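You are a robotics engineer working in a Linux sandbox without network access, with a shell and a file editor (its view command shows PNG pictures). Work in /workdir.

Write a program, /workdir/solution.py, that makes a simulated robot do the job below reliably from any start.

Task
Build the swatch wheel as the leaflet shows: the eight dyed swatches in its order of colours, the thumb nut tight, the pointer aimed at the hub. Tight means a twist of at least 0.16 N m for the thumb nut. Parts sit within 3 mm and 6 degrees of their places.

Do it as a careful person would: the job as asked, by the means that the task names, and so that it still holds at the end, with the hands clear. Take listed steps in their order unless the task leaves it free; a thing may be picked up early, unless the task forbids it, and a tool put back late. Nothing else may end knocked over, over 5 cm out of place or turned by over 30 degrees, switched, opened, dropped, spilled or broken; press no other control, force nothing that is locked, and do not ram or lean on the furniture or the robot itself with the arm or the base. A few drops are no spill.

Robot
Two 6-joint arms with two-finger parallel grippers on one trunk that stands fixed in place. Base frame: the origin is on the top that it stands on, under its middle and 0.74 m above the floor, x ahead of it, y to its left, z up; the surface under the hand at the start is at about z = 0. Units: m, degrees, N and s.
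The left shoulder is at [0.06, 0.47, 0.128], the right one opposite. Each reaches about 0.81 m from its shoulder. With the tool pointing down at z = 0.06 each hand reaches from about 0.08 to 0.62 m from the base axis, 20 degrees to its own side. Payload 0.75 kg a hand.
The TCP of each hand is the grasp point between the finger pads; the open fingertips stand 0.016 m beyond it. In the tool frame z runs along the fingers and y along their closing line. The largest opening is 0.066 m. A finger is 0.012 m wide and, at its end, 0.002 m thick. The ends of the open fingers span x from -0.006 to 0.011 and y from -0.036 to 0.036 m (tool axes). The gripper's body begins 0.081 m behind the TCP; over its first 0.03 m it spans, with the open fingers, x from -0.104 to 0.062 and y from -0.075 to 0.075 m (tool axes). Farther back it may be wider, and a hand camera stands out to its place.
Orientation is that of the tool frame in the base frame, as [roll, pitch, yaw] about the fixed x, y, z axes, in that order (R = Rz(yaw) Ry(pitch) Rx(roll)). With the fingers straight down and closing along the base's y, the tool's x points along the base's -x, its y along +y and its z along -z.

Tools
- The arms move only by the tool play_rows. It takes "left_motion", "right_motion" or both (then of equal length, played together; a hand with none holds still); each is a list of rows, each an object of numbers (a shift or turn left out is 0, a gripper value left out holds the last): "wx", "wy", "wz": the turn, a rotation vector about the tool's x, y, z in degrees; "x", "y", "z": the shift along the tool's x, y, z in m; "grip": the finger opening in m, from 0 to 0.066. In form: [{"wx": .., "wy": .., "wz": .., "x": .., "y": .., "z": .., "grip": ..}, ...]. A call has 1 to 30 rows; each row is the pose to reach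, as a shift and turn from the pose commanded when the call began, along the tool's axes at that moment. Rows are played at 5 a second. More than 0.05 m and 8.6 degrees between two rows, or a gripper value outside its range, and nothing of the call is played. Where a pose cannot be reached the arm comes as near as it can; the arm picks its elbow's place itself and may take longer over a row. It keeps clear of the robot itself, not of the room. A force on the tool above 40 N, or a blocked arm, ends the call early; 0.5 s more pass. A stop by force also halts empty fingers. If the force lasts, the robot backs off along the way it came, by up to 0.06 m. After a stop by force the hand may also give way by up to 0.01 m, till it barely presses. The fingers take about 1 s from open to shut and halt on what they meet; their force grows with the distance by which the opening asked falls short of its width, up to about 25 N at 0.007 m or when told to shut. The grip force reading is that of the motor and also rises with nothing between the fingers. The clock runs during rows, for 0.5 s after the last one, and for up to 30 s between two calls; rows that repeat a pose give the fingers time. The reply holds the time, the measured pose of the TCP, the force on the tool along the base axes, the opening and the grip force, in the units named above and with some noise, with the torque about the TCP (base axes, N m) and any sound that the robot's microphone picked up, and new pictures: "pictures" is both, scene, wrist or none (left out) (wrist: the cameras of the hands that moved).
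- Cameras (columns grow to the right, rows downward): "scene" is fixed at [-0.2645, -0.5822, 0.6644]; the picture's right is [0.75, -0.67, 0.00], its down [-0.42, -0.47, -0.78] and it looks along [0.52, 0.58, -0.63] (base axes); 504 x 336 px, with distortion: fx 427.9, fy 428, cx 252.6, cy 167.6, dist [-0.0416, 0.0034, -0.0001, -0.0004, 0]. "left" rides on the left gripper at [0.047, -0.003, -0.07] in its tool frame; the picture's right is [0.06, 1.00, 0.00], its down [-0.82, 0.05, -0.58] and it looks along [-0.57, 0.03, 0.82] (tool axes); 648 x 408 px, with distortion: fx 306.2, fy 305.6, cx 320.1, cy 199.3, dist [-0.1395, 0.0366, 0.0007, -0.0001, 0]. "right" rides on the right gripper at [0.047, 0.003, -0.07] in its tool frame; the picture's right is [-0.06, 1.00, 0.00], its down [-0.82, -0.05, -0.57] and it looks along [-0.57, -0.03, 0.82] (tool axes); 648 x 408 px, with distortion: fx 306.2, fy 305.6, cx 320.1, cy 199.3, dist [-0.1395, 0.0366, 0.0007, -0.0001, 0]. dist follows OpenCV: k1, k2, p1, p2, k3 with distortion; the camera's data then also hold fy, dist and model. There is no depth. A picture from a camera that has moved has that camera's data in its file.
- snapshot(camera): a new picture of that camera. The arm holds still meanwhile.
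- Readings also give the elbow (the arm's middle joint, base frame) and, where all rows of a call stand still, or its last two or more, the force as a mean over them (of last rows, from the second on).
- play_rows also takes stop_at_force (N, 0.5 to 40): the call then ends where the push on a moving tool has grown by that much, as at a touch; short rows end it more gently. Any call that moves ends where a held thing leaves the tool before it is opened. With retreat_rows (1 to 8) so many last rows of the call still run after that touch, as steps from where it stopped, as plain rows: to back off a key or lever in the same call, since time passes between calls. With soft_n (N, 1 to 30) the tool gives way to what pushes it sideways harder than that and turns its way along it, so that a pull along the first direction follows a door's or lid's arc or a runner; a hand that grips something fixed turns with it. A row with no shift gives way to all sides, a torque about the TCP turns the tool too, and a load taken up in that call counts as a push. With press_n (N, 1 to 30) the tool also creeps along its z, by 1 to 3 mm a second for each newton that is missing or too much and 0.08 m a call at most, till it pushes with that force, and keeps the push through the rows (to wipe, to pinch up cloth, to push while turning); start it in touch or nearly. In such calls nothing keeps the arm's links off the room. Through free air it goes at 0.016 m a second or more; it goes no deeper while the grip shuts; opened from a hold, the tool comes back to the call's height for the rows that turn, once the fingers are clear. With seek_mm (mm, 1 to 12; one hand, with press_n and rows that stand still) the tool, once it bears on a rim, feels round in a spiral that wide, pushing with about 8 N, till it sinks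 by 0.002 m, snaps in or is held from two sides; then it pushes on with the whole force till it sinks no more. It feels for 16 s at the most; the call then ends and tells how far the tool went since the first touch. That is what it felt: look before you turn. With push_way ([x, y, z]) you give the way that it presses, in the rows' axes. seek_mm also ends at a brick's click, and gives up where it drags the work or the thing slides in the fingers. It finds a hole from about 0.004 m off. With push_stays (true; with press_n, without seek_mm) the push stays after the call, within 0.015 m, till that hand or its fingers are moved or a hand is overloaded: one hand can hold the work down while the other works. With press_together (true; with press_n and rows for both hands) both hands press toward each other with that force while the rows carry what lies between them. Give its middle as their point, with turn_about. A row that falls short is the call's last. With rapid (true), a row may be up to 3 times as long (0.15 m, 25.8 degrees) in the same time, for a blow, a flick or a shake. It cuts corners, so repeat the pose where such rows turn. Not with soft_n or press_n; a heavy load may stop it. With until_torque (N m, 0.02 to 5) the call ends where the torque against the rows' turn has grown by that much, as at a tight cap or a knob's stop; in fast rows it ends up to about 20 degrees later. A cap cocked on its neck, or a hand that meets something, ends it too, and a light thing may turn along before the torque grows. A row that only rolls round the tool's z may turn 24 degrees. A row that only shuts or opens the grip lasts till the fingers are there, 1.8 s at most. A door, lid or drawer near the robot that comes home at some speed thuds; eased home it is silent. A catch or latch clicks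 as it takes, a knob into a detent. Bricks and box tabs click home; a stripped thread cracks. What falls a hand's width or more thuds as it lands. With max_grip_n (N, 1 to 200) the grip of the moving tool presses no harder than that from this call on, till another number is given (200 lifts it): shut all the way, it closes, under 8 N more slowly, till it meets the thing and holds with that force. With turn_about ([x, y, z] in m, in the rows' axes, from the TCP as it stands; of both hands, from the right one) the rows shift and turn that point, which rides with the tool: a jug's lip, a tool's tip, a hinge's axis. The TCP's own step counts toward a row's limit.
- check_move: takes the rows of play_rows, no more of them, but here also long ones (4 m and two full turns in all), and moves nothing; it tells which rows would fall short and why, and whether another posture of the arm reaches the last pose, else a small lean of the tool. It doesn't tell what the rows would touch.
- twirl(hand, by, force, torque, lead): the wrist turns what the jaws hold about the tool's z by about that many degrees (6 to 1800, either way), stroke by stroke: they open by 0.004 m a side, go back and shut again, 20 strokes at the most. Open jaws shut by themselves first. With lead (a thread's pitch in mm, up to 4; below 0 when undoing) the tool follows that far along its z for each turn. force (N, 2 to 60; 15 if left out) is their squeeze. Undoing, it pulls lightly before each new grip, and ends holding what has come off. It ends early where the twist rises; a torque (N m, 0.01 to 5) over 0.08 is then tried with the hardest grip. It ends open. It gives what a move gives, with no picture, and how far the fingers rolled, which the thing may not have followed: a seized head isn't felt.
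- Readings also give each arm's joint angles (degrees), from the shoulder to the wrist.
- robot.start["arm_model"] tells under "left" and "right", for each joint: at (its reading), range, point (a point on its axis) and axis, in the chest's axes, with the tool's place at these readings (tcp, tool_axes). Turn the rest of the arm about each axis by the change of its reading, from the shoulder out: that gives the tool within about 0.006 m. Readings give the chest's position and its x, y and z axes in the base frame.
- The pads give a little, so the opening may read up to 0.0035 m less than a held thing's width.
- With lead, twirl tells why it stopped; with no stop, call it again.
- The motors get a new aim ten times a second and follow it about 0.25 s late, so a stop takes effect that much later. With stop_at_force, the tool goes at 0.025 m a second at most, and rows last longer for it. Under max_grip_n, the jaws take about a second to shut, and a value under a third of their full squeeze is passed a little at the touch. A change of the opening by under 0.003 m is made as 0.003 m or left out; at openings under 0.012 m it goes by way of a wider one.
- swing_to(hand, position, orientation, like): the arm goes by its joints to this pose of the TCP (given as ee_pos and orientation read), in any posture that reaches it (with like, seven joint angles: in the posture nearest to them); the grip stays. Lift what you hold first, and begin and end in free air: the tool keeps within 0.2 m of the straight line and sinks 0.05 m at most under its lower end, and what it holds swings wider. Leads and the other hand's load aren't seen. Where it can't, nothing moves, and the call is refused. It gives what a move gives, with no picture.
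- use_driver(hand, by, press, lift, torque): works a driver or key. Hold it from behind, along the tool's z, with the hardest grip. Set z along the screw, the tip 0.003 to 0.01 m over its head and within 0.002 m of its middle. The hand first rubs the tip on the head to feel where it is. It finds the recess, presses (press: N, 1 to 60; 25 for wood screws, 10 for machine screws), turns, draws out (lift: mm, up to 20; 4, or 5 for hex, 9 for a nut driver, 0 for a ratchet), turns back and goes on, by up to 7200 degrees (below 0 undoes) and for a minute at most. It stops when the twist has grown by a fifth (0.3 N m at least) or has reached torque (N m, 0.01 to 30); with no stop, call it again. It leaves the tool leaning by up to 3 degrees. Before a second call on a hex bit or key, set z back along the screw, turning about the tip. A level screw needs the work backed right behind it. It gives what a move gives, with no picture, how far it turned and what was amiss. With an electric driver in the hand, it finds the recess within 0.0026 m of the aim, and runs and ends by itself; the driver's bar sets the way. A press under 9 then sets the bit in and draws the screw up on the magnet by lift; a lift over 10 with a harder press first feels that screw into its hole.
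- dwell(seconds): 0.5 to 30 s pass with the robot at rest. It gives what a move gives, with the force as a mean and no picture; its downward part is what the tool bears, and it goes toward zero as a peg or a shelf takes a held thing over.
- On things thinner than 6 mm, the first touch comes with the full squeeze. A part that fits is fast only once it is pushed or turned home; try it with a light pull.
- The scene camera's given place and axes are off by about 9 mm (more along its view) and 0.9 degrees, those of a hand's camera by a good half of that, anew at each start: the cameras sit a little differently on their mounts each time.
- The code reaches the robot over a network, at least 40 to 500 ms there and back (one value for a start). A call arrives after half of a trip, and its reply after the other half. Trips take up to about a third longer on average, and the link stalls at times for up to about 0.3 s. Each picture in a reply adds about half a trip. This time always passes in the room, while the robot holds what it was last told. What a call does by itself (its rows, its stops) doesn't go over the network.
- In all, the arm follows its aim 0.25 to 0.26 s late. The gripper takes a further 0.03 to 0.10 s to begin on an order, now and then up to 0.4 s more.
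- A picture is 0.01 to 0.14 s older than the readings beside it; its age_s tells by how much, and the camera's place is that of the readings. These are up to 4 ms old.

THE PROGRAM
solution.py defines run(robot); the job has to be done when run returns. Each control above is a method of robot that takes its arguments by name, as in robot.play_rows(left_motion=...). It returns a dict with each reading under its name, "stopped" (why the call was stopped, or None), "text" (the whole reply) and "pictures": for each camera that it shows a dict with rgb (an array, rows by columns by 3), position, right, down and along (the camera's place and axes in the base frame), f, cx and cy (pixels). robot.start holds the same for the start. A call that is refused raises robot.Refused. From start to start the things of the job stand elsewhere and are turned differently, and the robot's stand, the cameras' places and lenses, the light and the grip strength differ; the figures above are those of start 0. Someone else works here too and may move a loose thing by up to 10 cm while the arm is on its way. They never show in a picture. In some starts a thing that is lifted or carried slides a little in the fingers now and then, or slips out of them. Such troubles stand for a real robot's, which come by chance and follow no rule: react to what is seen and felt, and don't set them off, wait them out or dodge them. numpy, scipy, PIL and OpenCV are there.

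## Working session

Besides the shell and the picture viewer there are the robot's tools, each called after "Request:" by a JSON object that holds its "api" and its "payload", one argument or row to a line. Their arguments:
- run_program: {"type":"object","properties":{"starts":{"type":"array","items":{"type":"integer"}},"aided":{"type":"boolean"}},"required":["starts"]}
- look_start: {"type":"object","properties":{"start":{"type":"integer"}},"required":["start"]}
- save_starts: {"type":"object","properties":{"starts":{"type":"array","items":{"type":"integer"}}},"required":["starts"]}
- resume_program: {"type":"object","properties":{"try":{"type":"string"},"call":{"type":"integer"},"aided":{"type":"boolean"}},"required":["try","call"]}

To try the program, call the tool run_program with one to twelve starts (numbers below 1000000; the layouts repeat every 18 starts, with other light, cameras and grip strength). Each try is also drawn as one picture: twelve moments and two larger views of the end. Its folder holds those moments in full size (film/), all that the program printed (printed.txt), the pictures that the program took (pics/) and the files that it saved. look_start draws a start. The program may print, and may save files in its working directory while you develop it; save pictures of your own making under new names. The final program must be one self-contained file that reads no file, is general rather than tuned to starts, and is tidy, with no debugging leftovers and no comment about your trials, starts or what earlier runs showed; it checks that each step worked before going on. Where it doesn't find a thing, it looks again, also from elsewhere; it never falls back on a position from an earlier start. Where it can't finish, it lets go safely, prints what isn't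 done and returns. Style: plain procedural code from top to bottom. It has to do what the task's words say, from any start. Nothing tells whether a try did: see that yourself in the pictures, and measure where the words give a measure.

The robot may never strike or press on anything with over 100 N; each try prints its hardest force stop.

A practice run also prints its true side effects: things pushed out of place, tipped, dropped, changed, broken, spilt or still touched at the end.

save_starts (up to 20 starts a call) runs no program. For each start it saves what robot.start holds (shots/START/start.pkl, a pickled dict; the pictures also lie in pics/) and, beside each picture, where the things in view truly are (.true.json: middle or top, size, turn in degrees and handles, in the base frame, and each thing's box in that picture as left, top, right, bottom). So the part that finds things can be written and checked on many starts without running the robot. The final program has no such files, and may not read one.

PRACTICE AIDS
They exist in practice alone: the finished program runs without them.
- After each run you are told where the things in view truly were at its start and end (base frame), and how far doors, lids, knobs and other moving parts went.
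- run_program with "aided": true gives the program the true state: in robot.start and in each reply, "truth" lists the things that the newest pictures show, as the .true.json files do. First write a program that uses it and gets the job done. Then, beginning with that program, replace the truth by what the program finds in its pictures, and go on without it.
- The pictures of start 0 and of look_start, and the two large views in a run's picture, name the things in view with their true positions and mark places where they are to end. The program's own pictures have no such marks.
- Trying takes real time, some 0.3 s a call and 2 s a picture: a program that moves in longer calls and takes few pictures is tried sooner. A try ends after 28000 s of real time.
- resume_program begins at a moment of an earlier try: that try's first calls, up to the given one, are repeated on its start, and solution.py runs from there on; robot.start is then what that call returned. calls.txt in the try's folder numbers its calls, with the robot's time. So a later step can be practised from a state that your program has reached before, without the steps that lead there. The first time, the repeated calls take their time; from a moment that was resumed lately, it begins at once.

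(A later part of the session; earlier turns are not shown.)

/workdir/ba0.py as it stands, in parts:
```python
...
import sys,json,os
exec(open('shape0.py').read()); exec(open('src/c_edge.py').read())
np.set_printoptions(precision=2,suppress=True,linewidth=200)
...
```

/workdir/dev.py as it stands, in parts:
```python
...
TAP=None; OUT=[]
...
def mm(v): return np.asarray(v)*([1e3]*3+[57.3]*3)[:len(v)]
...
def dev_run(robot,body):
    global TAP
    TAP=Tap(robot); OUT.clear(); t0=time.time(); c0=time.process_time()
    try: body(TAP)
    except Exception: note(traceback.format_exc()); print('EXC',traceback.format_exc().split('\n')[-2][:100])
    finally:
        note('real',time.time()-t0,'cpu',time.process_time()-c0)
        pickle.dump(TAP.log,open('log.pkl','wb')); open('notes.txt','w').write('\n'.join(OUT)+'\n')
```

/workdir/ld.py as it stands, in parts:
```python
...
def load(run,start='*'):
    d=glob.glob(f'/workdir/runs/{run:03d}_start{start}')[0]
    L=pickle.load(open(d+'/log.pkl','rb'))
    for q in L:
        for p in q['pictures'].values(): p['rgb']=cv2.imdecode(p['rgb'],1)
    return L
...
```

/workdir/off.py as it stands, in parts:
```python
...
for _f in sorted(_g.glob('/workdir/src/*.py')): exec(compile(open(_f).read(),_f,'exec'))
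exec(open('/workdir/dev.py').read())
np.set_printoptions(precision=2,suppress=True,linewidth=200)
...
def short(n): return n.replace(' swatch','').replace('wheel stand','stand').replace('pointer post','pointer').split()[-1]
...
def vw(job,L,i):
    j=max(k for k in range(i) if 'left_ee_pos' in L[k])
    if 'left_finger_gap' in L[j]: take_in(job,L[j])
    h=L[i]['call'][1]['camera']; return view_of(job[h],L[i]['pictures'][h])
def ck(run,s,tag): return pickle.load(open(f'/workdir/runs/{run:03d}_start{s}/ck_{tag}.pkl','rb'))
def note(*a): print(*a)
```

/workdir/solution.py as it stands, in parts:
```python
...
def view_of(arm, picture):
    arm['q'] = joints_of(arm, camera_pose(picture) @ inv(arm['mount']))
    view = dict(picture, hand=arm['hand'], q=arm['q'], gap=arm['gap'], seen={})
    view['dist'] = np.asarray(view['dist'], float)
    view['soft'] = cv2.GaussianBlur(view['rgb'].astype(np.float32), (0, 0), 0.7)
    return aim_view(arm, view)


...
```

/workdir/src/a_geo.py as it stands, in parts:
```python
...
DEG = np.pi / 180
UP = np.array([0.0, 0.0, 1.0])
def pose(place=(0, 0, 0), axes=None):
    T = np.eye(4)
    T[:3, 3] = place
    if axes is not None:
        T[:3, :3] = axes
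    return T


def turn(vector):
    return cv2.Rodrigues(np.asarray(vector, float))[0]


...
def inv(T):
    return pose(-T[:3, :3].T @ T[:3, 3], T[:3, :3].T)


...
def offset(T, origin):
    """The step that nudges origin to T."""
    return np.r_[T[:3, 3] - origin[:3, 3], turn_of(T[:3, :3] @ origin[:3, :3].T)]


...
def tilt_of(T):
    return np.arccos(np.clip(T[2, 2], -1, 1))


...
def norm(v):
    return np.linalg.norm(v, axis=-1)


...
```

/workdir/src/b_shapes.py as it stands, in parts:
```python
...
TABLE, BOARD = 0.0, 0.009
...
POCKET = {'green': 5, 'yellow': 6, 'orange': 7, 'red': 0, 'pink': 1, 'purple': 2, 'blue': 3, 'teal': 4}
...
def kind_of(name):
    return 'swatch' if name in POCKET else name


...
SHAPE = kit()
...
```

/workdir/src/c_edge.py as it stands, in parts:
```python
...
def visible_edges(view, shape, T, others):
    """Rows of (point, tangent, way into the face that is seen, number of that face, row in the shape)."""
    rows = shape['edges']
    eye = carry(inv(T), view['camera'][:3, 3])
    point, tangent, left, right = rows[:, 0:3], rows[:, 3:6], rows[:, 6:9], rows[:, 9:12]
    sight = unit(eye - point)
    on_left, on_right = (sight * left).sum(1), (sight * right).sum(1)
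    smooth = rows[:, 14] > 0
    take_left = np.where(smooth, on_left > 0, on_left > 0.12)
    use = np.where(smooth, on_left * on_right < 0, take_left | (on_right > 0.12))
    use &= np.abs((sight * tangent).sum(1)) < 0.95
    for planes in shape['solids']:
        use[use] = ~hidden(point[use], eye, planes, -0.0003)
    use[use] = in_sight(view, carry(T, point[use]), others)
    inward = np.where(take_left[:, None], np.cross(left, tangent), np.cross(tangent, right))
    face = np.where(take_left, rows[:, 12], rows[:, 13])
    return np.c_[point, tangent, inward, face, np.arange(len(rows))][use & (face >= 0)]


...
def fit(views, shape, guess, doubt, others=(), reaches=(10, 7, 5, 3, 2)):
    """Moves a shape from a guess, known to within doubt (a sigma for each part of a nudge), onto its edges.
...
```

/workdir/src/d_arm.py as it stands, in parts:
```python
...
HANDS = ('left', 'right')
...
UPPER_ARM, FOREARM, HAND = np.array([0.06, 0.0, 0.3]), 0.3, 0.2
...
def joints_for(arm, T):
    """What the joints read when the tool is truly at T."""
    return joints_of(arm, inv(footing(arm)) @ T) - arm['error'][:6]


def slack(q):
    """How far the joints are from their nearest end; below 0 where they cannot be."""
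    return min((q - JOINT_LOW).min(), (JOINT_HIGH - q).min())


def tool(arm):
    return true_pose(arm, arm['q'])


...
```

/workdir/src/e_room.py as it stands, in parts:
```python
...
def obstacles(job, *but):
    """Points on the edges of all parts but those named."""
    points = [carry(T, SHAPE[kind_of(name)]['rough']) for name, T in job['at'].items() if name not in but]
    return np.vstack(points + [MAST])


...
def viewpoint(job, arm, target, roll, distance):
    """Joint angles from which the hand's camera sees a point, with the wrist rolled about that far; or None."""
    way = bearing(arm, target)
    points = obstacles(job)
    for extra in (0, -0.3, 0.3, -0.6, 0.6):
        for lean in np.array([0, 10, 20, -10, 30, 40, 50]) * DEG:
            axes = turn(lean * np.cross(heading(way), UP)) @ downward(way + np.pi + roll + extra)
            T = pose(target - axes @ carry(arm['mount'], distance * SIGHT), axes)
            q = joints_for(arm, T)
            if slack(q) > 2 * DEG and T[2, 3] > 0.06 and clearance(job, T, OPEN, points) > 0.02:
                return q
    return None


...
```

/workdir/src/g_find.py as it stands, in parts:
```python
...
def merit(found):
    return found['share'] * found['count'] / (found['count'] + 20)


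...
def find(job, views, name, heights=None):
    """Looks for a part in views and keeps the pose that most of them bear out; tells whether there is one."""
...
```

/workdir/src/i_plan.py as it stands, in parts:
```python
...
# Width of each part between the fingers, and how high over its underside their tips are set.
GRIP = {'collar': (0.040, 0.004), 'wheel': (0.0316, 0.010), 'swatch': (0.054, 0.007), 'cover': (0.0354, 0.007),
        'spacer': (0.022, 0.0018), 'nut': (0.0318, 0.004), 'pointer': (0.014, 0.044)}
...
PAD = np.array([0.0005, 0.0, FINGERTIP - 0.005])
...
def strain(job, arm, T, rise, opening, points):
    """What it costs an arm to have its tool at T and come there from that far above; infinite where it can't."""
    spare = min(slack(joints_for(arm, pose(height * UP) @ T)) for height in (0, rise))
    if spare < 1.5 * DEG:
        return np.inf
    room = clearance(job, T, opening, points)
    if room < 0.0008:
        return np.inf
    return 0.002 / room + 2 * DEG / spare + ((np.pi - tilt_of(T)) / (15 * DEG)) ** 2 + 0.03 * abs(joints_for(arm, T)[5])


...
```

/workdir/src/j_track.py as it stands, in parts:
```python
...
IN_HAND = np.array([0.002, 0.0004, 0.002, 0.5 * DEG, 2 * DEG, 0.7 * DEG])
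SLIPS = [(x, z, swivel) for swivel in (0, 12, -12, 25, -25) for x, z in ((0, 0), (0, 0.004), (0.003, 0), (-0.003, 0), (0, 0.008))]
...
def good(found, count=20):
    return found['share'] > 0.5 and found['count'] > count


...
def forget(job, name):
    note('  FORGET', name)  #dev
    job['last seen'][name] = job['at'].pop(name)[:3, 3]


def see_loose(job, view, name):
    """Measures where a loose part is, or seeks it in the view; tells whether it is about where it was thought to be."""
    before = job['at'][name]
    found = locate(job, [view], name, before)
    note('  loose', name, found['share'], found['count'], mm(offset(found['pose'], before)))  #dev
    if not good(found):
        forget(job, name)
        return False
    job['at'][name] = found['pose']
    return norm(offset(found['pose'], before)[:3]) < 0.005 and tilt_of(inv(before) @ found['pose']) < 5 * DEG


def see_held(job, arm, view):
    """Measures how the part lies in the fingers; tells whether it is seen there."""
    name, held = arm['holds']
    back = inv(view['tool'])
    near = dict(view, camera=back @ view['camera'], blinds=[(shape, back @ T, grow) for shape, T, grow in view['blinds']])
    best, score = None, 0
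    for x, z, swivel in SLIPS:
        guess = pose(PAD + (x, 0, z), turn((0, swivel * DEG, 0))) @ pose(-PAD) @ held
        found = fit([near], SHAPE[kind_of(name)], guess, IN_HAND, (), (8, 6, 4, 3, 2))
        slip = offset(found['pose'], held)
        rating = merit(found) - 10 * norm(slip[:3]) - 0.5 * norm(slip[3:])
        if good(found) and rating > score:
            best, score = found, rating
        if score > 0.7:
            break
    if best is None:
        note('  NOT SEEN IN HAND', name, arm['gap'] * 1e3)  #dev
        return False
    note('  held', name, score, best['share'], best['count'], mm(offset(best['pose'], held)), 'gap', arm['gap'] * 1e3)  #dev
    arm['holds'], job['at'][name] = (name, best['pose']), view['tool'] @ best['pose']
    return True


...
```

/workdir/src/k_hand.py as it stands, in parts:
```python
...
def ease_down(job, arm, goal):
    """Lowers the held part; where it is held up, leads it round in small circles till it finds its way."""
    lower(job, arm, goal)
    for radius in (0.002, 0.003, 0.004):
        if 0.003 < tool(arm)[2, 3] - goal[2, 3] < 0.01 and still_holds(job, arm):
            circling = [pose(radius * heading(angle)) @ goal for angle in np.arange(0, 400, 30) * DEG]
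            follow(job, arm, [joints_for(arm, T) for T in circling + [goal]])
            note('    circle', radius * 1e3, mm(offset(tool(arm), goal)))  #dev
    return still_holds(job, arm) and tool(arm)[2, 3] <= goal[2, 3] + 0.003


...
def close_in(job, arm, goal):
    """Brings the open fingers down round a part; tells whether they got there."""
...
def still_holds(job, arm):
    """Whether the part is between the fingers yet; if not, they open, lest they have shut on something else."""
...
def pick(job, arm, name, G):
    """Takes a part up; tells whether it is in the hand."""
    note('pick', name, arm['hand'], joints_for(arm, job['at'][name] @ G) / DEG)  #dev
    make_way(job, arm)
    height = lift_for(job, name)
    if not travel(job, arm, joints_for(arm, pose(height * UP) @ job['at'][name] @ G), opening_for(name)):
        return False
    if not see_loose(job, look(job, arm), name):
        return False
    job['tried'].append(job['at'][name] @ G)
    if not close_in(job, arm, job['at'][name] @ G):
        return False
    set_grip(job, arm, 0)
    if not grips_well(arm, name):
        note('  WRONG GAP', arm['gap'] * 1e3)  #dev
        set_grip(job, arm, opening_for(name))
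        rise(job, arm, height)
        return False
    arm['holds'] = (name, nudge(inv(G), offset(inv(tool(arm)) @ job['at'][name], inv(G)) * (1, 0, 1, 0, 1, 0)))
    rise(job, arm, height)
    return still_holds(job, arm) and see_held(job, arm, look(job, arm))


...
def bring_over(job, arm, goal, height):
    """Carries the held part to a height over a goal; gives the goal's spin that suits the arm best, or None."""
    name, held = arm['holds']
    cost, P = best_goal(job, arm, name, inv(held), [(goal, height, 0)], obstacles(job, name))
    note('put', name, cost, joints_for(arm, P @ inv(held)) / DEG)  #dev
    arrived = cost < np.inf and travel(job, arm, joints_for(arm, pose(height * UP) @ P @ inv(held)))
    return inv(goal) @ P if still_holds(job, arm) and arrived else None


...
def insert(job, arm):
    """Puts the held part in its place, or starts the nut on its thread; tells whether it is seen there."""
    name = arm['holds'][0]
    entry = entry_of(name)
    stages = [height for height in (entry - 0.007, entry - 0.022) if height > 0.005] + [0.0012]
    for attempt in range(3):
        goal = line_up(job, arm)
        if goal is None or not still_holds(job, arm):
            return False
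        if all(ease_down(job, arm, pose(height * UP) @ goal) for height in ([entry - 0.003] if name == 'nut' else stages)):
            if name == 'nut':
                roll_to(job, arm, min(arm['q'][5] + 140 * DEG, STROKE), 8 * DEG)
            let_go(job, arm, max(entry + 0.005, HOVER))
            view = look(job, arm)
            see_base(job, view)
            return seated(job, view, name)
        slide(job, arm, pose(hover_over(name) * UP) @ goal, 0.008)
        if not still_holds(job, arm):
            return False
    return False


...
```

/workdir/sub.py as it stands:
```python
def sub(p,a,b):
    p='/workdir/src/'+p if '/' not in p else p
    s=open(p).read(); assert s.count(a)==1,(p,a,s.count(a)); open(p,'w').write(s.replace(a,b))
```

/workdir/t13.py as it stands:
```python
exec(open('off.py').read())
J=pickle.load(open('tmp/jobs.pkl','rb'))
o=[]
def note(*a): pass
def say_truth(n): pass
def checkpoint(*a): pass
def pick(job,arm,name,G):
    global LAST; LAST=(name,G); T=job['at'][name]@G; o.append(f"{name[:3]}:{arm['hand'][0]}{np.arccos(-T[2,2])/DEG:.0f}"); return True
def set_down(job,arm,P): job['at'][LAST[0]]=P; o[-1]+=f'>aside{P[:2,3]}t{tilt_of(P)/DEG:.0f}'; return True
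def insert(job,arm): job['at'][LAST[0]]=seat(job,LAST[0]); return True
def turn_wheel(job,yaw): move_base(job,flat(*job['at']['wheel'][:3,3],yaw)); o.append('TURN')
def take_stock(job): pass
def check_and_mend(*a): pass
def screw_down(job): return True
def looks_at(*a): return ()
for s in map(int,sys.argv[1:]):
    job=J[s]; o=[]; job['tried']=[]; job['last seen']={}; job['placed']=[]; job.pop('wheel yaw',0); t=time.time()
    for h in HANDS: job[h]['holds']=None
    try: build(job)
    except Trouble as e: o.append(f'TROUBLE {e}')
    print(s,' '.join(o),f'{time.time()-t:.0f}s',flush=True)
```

View /workdir/tmp/pv.png

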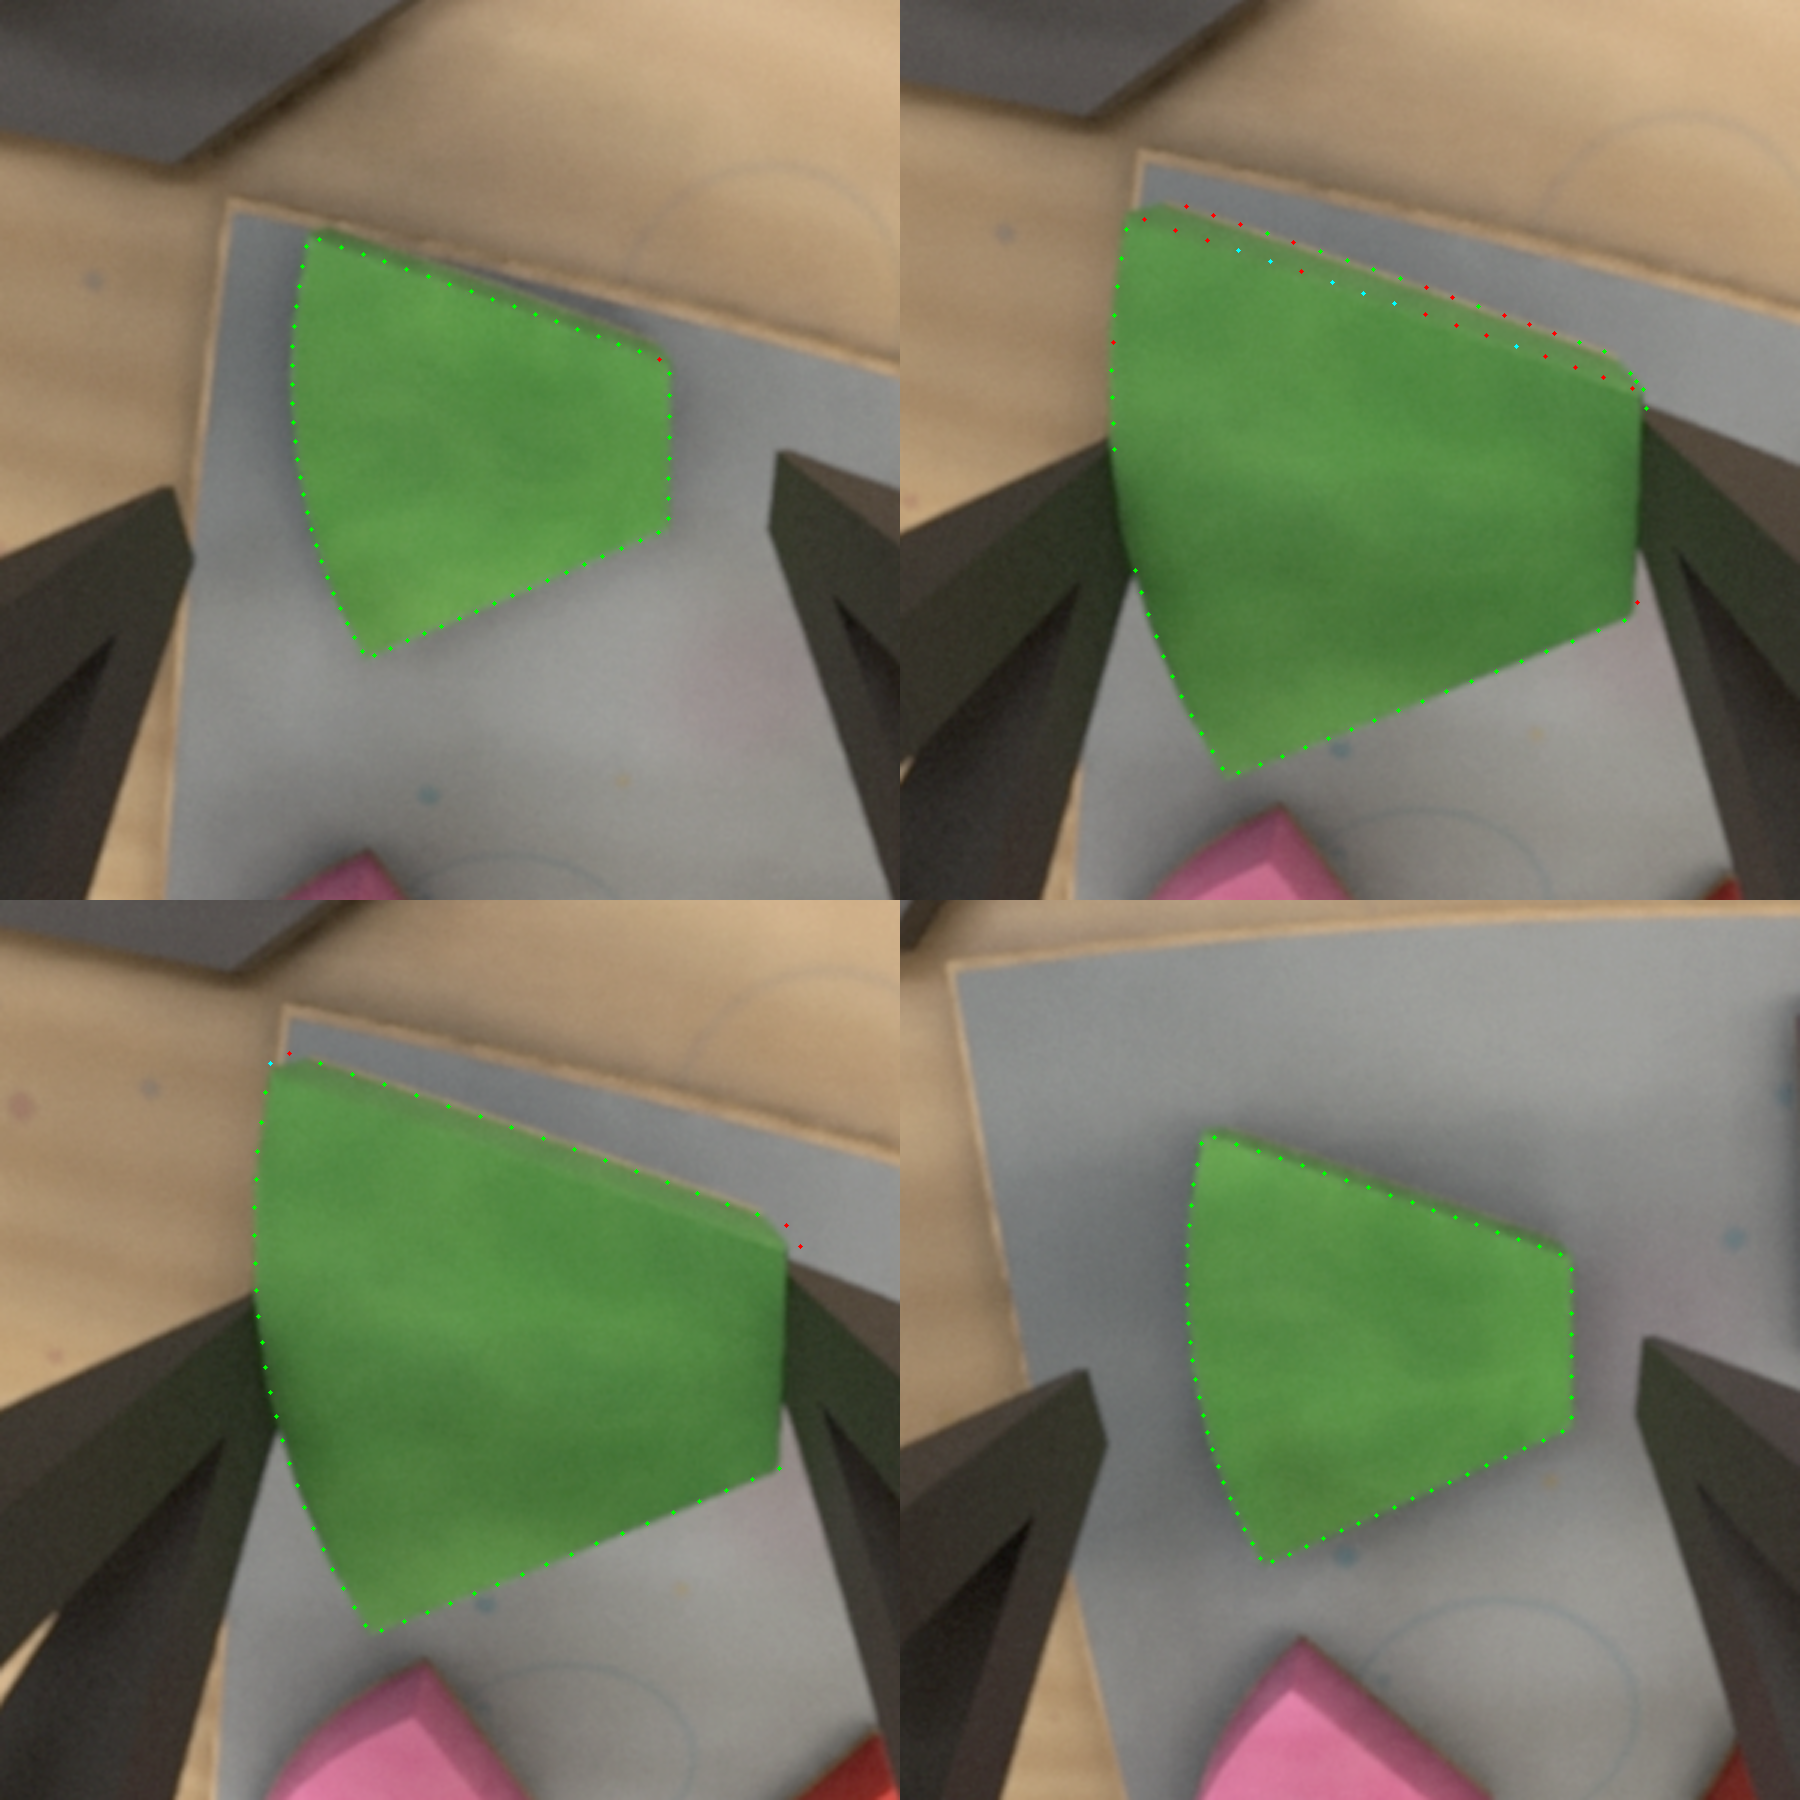

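```bash
cd /workdir; cat >> dev.py <<'EOF'
CASES=[]
def _watch(fn):
    import copy
    f=globals()[fn]
    def g(job,*a):
        view=next(x for x in a if isinstance(x,dict) and 'rgb' in x)
        CASES.append((fn,TAP.n,copy.deepcopy({k:v for k,v in job.items() if k not in('robot','reply')}),view['hand'],[x for x in a if isinstance(x,str)]))
        return f(job,*a)
    globals()[fn]=g
EOF
sed -i "s/    TAP=Tap(robot); OUT.clear();/    [_watch(f) for f in ('see_held','see_base','seated','see_loose','see_socket','miss_parts')]; TAP=Tap(robot); OUT.clear();/; s/        pickle.dump(TAP.log,open('log.pkl','wb'));/        pickle.dump(CASES,open('cases.pkl','wb')); pickle.dump(TAP.log,open('log.pkl','wb'));/" dev.py
cat > rep.py <<'EOF'
# rep.py RUN START : replays an old run against its log and saves its cases
import sys,os,pickle,ld
run,s=int(sys.argv[1]),sys.argv[2]; d=f'/workdir/runs/{run:03d}_start{s}'; L=ld.load(run,s)
os.makedirs(f'/workdir/tmp/rep{s}',exist_ok=True); os.chdir(f'/workdir/tmp/rep{s}')
G={}; exec(compile(open(d+'/solution.py').read(),'sol','exec'),G); dev=open('/workdir/dev.py').read(); exec(dev,G)
class R:
    class Refused(Exception): pass
    start=L[0]; n=0
    def __getattr__(s,name):
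        def f(**kw):
            s.n+=1; assert L[s.n]['call'][0]==name,(s.n,name); return L[s.n]
        return f
G['dev_run'](R(),G['_run']); os.replace('cases.pkl',d+'/cases.pkl'); os.remove('log.pkl'); print(s,len(G['CASES']),G['TAP'].n,len(L))
EOF
(for s in 1 7 10; do python3 rep.py 20 $s; done 2>&1 | tail -9 & for s in 3 15; do python3 rep.py 20 $s; done 2>&1 | tail -6; wait)
cat >> off.py <<'EOF'
def cases(run,s,fn):
    L=load(run,s); T={}; k=0
    for f,n,job,hand,a in pickle.load(open(f'/workdir/runs/{run:03d}_start{s}/cases.pkl','rb')):
        while k<=n:
            for t in L[k].get('truth') or []: T[short(t['name'])]=t
            k+=1
        if f==fn: yield n,job,job[hand],view_of(job[hand],L[n]['pictures'][hand]),(a or [None])[0],dict(T)
EOF
```

```text
EXC TypeError: can't multiply sequence by non-int of type 'numpy.bool'
3 89 346 347
The swatch wheel is built.
15 122 492 493
sol:1140: RuntimeWarning: invalid value encountered in arccos
Stopped: the wheel is not in sight. Not done: nut, pointer
1 141 446 447
EXC TypeError: can't multiply sequence by non-int of type 'numpy.bool'
7 9 79 80
EXC TypeError: can't multiply sequence by non-int of type 'numpy.bool'
10 9 86 87
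```

```bash
cd /workdir; cat > t21.py <<'EOF'
exec(open('off.py').read())
src=open('src/c_edge.py').read()
def note(*a): pass
C=[]
for s in (1,3,15):
    last=None
    for n,job,arm,v,_,T in cases(20,s,'see_held'):
        name,held=arm['holds']
        first=last is None or last[0]!=name or n-last[1]>4
        if first: prior=held
        last=(name,n)
        back=inv(v['tool']); near=dict(v,camera=back@v['camera'],blinds=[(sh,back@M,g) for sh,M,g in v['blinds']])
        C.append((s,n,name,prior,near,first))
for thr in ('0.12','0.03'):
    exec(src.replace('0.12',thr))
    for label,doubt,reaches in (('loose',IN_HAND,(8,6,4,3,2)),('tight',np.array([.0006,.0004,.0005,.5*DEG,.8*DEG,.7*DEG]),(4,3,2))):
        R={}
        for s,n,name,held,near,first in C:
            f=fit([near],SHAPE[kind_of(name)],held,doubt,(),reaches); R.setdefault(kind_of(name),[]).append(np.r_[mm(offset(f['pose'],held)),f['share'],f['count']])
        for k,r in R.items():
            r=np.array(r); print(thr,label,k.ljust(8),len(r),'mean',r[:,[0,1,2,4]].mean(0),'sd',r[:,[0,1,2,4]].std(0),'max',np.abs(r[:,[0,2,4]]).max(0),'share',r[:,6].mean().round(2),r[:,6].min().round(2))
EOF
python3 t21.py
```

```text
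0.12 loose collar   6 mean [-0.23  0.05  0.56 -1.07] sd [0.14 0.12 0.2  0.58] max [0.44 0.88 1.69] share 0.79 0.74
0.12 loose wheel    6 mean [-0.03  0.03  0.13 -0.15] sd [0.18 0.06 0.21 0.14] max [0.32 0.34 0.37] share 0.76 0.7
0.12 loose swatch   54 mean [ 0.12 -0.07 -0.12 -0.01] sd [0.78 0.2  0.79 0.83] max [1.84 3.1  2.54] share 0.84 0.7
0.12 loose cover    4 mean [ 0.59  0.02 -0.13 -0.  ] sd [0.05 0.02 0.1  0.1 ] max [0.64 0.24 0.12] share 0.78 0.75
0.12 loose spacer   6 mean [-0.17  0.08  0.61  2.  ] sd [0.9  0.09 0.72 0.98] max [1.47 1.53 2.98] share 0.78 0.71
0.12 loose nut      6 mean [0.38 0.04 0.47 0.07] sd [0.62 0.13 0.11 0.25] max [0.99 0.71 0.56] share 0.87 0.78
0.12 loose pointer  4 mean [-0.02  0.13  0.47  0.38] sd [1.24 0.11 0.98 0.63] max [1.56 1.95 1.05] share 0.94 0.92
0.12 tight collar   6 mean [ 0.    0.04  0.33 -0.47] sd [0.14 0.1  0.18 0.38] max [0.22 0.6  0.88] share 0.77 0.73
0.12 tight wheel    6 mean [-0.03  0.04  0.12 -0.15] sd [0.16 0.07 0.21 0.14] max [0.29 0.34 0.36] share 0.76 0.7
0.12 tight swatch   54 mean [ 0.07 -0.06 -0.08  0.03] sd [0.47 0.18 0.36 0.4 ] max [1.14 1.   1.04] share 0.82 0.38
0.12 tight cover    4 mean [ 0.58  0.02 -0.11 -0.01] sd [0.05 0.03 0.09 0.09] max [0.64 0.21 0.11] share 0.78 0.75
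0.12 tight spacer   6 mean [-0.08  0.04  0.2   0.55] sd [0.55 0.13 0.24 0.28] max [0.97 0.56 0.9 ] share 0.66 0.43
0.12 tight nut      6 mean [0.42 0.04 0.38 0.05] sd [0.51 0.13 0.06 0.28] max [0.92 0.48 0.48] share 0.87 0.78
0.12 tight pointer  4 mean [-0.04  0.11  0.16  0.21] sd [0.62 0.1  0.31 0.45] max [0.67 0.57 0.71] share 0.89 0.74
0.03 loose collar   6 mean [-0.21  0.05  0.53 -1.04] sd [0.14 0.12 0.2  0.59] max [0.44 0.86 1.65] share 0.8 0.74
0.03 loose wheel    6 mean [-0.03  0.03  0.13 -0.15] sd [0.18 0.06 0.21 0.14] max [0.32 0.34 0.37] share 0.76 0.7
0.03 loose swatch   54 mean [ 0.05 -0.06 -0.07 -0.07] sd [0.74 0.18 0.74 0.91] max [1.84 3.1  2.54] share 0.83 0.68
0.03 loose cover    4 mean [ 0.58  0.02 -0.12 -0.01] sd [0.05 0.03 0.1  0.1 ] max [0.63 0.23 0.12] share 0.78 0.75
0.03 loose spacer   6 mean [-0.17  0.08  0.61  2.  ] sd [0.9  0.09 0.72 0.98] max [1.47 1.53 2.98] share 0.78 0.71
0.03 loose nut      6 mean [0.41 0.04 0.44 0.12] sd [0.62 0.13 0.12 0.25] max [1.02 0.7  0.61] share 0.87 0.77
0.03 loose pointer  4 mean [-0.02  0.13  0.47  0.38] sd [1.24 0.11 0.98 0.63] max [1.56 1.95 1.05] share 0.94 0.92
0.03 tight collar   6 mean [ 0.01  0.04  0.32 -0.46] sd [0.14 0.09 0.18 0.38] max [0.23 0.6  0.88] share 0.77 0.74
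0.03 tight wheel    6 mean [-0.03  0.04  0.12 -0.15] sd [0.16 0.07 0.21 0.14] max [0.29 0.34 0.36] share 0.76 0.7
0.03 tight swatch   54 mean [ 0.09 -0.06 -0.1   0.04] sd [0.49 0.17 0.36 0.43] max [1.14 1.   1.08] share 0.81 0.38
0.03 tight cover    4 mean [ 0.56  0.02 -0.1  -0.02] sd [0.05 0.03 0.09 0.09] max [0.62 0.2  0.12] share 0.78 0.73
0.03 tight spacer   6 mean [-0.08  0.04  0.2   0.55] sd [0.55 0.13 0.24 0.27] max [0.97 0.56 0.9 ] share 0.66 0.43
0.03 tight nut      6 mean [0.43 0.04 0.37 0.06] sd [0.52 0.13 0.07 0.26] max [0.94 0.47 0.48] share 0.88 0.77
0.03 tight pointer  4 mean [-0.04  0.11  0.16  0.21] sd [0.62 0.1  0.31 0.45] max [0.67 0.57 0.71] share 0.89 0.74
```

```bash
cd /workdir; python3 - <<'EOF'
from sub import sub
sub('c_edge.py',"np.where(smooth, on_left > 0, on_left > 0.12)","np.where(smooth, on_left > 0, on_left > 0.04)")
sub('c_edge.py',"take_left | (on_right > 0.12))","take_left | (on_right > 0.04))")
sub('j_track.py','''    best, score = None, 0
    for x, z, swivel in SLIPS:
        guess = pose(PAD + (x, 0, z), turn((0, swivel * DEG, 0))) @ pose(-PAD) @ held
        found = fit([near], SHAPE[kind_of(name)], guess, IN_HAND, (), (8, 6, 4, 3, 2))
        slip = offset(found['pose'], held)
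        rating = merit(found) - 10 * norm(slip[:3]) - 0.5 * norm(slip[3:])
        if good(found) and rating > score:
            best, score = found, rating
        if score > 0.7:
            break
    if best is None:
        note('  NOT SEEN IN HAND', name, arm['gap'] * 1e3)  #dev
        return False
    note('  held', name, score, best['share'], best['count'], mm(offset(best['pose'], held)), 'gap', arm['gap'] * 1e3)  #dev
''','''    best = fit([near], SHAPE[kind_of(name)], held, IN_HAND * (0.4, 1, 0.4, 1, 0.5, 1), (), (6, 4, 3, 2))
    score = merit(best) + 0.05
    for x, z, swivel in SLIPS if best['share'] < 0.68 else ():
        guess = pose(PAD + (x, 0, z), turn((0, swivel * DEG, 0))) @ pose(-PAD) @ held
        found = fit([near], SHAPE[kind_of(name)], guess, IN_HAND, (), (8, 6, 4, 3, 2))
        slip = offset(found['pose'], held)
        rating = merit(found) - 10 * norm(slip[:3]) - 0.3 * norm(slip[3:])
        if rating > score:
            best, score = found, rating
    note('  held', name, score, best['share'], best['count'], mm(offset(best['pose'], held)), 'gap', arm['gap'] * 1e3)  #dev
    if not good(best):
        note('  NOT SEEN IN HAND', name)  #dev
        return False
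''')
sub('j_track.py','''    """Measures where a loose part is, or seeks it in the view; tells whether it is about where it was thought to be."""''','''    """Measures where a loose part is; tells whether it is about where it was thought to be."""''')
sub('j_track.py','''    if not good(found):
        forget(job, name)
        return False
    job['at'][name] = found['pose']
    return norm(offset(found['pose'], before)[:3]) < 0.005 and tilt_of(inv(before) @ found['pose']) < 5 * DEG
''','''    if not good(found) or found['share'] < 0.7 and norm(offset(found['pose'], before)[:3]) > 0.004:
        forget(job, name)
        return False
    job['at'][name] = found['pose']
    return True
''')
sub('k_hand.py','''    job['tried'].append(job['at'][name] @ G)
    if not close_in(job, arm, job['at'][name] @ G):
        return False
''','''    job['tried'].append(job['at'][name] @ G)
    if slack(joints_for(arm, job['at'][name] @ G)) < -2 * DEG or not close_in(job, arm, job['at'][name] @ G):
        return False
''')
sub('i_plan.py',"'swatch': (0.054, 0.007)","'swatch': (0.054, 0.0082)")
sub('i_plan.py','''    spare = min(slack(joints_for(arm, pose(height * UP) @ T)) for height in (0, rise))
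    if spare < 1.5 * DEG:''','''    q = joints_for(arm, T)
    spare = min(slack(q), slack(joints_for(arm, pose(rise * UP) @ T)))
    if spare < 1.5 * DEG:''')
sub('i_plan.py','''    return 0.002 / room + 2 * DEG / spare + ((np.pi - tilt_of(T)) / (15 * DEG)) ** 2 + 0.03 * abs(joints_for(arm, T)[5])
''','''    # An arm that is nearly straight holds its height badly.
    lean, stretch = (np.pi - tilt_of(T)) / (15 * DEG), max(58 * DEG - q[2], 0) / (14 * DEG)
    return 0.002 / room + 2 * DEG / spare + lean ** 2 + stretch ** 2 + 0.03 * abs(q[5])
''')
sub('k_hand.py',"[(goal, height, 0)], obstacles(job, name))","[(goal, height, 0)], obstacles(job, name) - 0.003 * UP)")
sub('k_hand.py','''    for radius in (0.002, 0.003, 0.004):
        if 0.003 < tool(arm)[2, 3] - goal[2, 3] < 0.01 and still_holds(job, arm):''','''    for radius in (0.002, 0.003, 0.004):
        if 0.0025 < tool(arm)[2, 3] - goal[2, 3] < 0.01 and still_holds(job, arm):''')
sub('k_hand.py',"tool(arm)[2, 3] <= goal[2, 3] + 0.003","tool(arm)[2, 3] < goal[2, 3] + 0.0035")
sub('k_hand.py',"if height > 0.005] + [0.0012]","if height > 0.005] + [-0.0012 if name in POCKET else 0]")
EOF
cat > t20.py <<'EOF'
exec(open('off.py').read())
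for s,name in ((3,'teal'),(7,'wheel'),(10,'wheel')):
    L=load(20,s); C=pickle.load(open(f'runs/020_start{s}/cases.pkl','rb')); job=C[-1][2]; job['at'].pop(name,0)
    for h in HANDS: job[h]['holds']=None
    v=vw(job,L,len(L)-1); t=time.time(); print(s,find(job,[v],name),job['at'].get(name,np.eye(4))[:3,3],[ (t['centre'],t['yaw']) for t in L[-1]['truth'] if name in t['name'] and 'stand' not in t['name']],time.time()-t)
    for hts in (0.016,0.045,0.062,0.08,0.093):
        j=dict(job,at=dict(job['at'])); j['at'].pop(name,0); t=time.time(); print('   ',hts,find(j,[v],name,(BOARD+hts,)),j['at'].get(name,np.eye(4))[:3,3],round(time.time()-t,1))
EOF
python3 t20.py; python3 t13.py 0 3 6 7 | cut -c1-250
```

```text
3 True [ 0.27 -0.12  0.01] [([0.26, -0.117, 0.018], 178.0)] 0.2912864685058594
    0.016 True [ 0.27 -0.12  0.01] 0.2
    0.045 True [ 0.26 -0.14  0.05] 0.3
    0.062 False [0. 0. 0.] 0.3
    0.08 False [0. 0. 0.] 0.3
    0.093 False [0. 0. 0.] 0.3
7 True [0.35 0.38 0.01] [([0.354, 0.377, 0.021], -129.0)] 0.67110276222229
    0.016 False [0. 0. 0.] 0.6
    0.045 False [0. 0. 0.] 0.6
    0.062 False [0. 0. 0.] 0.6
    0.08 False [0. 0. 0.] 0.6
    0.093 False [0. 0. 0.] 0.6
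10 True [0.27 0.36 0.01] [([0.272, 0.361, 0.021], -65.0)] 0.7111282348632812
    0.016 False [0. 0. 0.] 0.6
    0.045 False [0. 0. 0.] 0.6
    0.062 False [0. 0. 0.] 0.7
    0.08 False [0. 0. 0.] 0.7
    0.093 False [0. 0. 0.] 0.7
0 col:l0 whe:l0 gre:r14 yel:r0 ora:l14 TURN red:r10 pin:r0 pur:r10 TURN blu:r0 tea:r0 TURN cov:l0 spa:r20 nut:l0 poi:r0 3s
3 col:l9 spa:l0>aside[0.4  0.26]t0 whe:l0 gre:r10 yel:r1 ora:r10 TURN red:r10 pin:r0 pur:r10 blu:r20 TURN tea:r10 TURN cov:l0 spa:l0 nut:r30>aside[ 0.18 -0.02]t0 nut:l0 poi:r40>aside[ 0.4  -0.32]t0 poi:r0 9s
6 col:l0 whe:l0 gre:r0 yel:r0 ora:r0 red:r10 TURN pin:r0 pur:r0 blu:r0 TURN tea:r0 TURN cov:l0 spa:r10 nut:l10>aside[0.4  0.16]t0 nut:l0 poi:r40>aside[ 0.28 -0.12]t0 poi:l20 10s
7 col:l0 whe:l0 gre:r10 yel:r0 ora:r10 TURN red:r10 pin:r15 pur:r10 TURN blu:r10 tea:r0 TURN cov:l0 spa:r20 nut:r20>aside[0.16 0.  ]t0 nut:l0 poi:r0>aside[ 0.44 -0.28]t90 poi:r40>aside[ 0.38 -0.3 ]t0 poi:r0 8s
```

```bash
cd /workdir; ls; wc -l src/*.py; cat build.sh; cat xfull.py; cat nn.sh
```

```text
__pycache__
ba0.py
ba1.py
build.sh
dev.py
devlib.py
exp.py
fing.py
fing2.py
kin0.py
kin1.py
kin2.py
ld.py
mont.py
nn.sh
off.py
old
pics
pv.py
rep.py
runs
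shape0.py
shots
solution.py
src
start0
sub.py
t1.py
t10.py
t11.py
t12.py
t13.py
t14.py
t15.py
t16.py
t17.py
t18.py
t19.py
t2.py
t20.py
t21.py
t22.py
t23.py
t24.py
t25.py
t26.py
t27.py
t3.py
t4.py
t5.py
t6.py
t7.py
t8.py
t9.py
tmp
x1.py
x2.py
x3.py
x4.py
x5.py
x6.py
x7.py
xfull.py
   74 src/a_geo.py
  128 src/b_shapes.py
  146 src/c_edge.py
  215 src/d_arm.py
  148 src/e_room.py
   91 src/f_cal.py
  196 src/g_find.py
   83 src/h_survey.py
  148 src/i_plan.py
  234 src/j_track.py
  256 src/k_hand.py
  160 src/l_job.py
 1879 total
#!/bin/bash
cd /workdir
if [ -z "$1" ]; then cat src/*.py | grep -v '#dev$' > solution.py; else cat src/*.py dev.py "$1" > solution.py; fi
python3 -m py_compile solution.py
_run=run
def run(robot): dev_run(robot,_run)
#!/bin/bash
# nn.sh RUN START... : the unusual lines of the notes
r=$(printf %03d $1); shift
for s in "$@"; do echo "== $s"; grep -E 'LOST|FORGET|FAILED|NOT SEEN|HELD UP|WRONG|PUT AWAY|MEND|STOPPED|TEXT|REFUSED|found|missing|aside|tight travel|circle 4|Error|real' runs/${r}_start$s/notes.txt | grep -v 'torque grew' | cut -c1-${W:-170}; done
```

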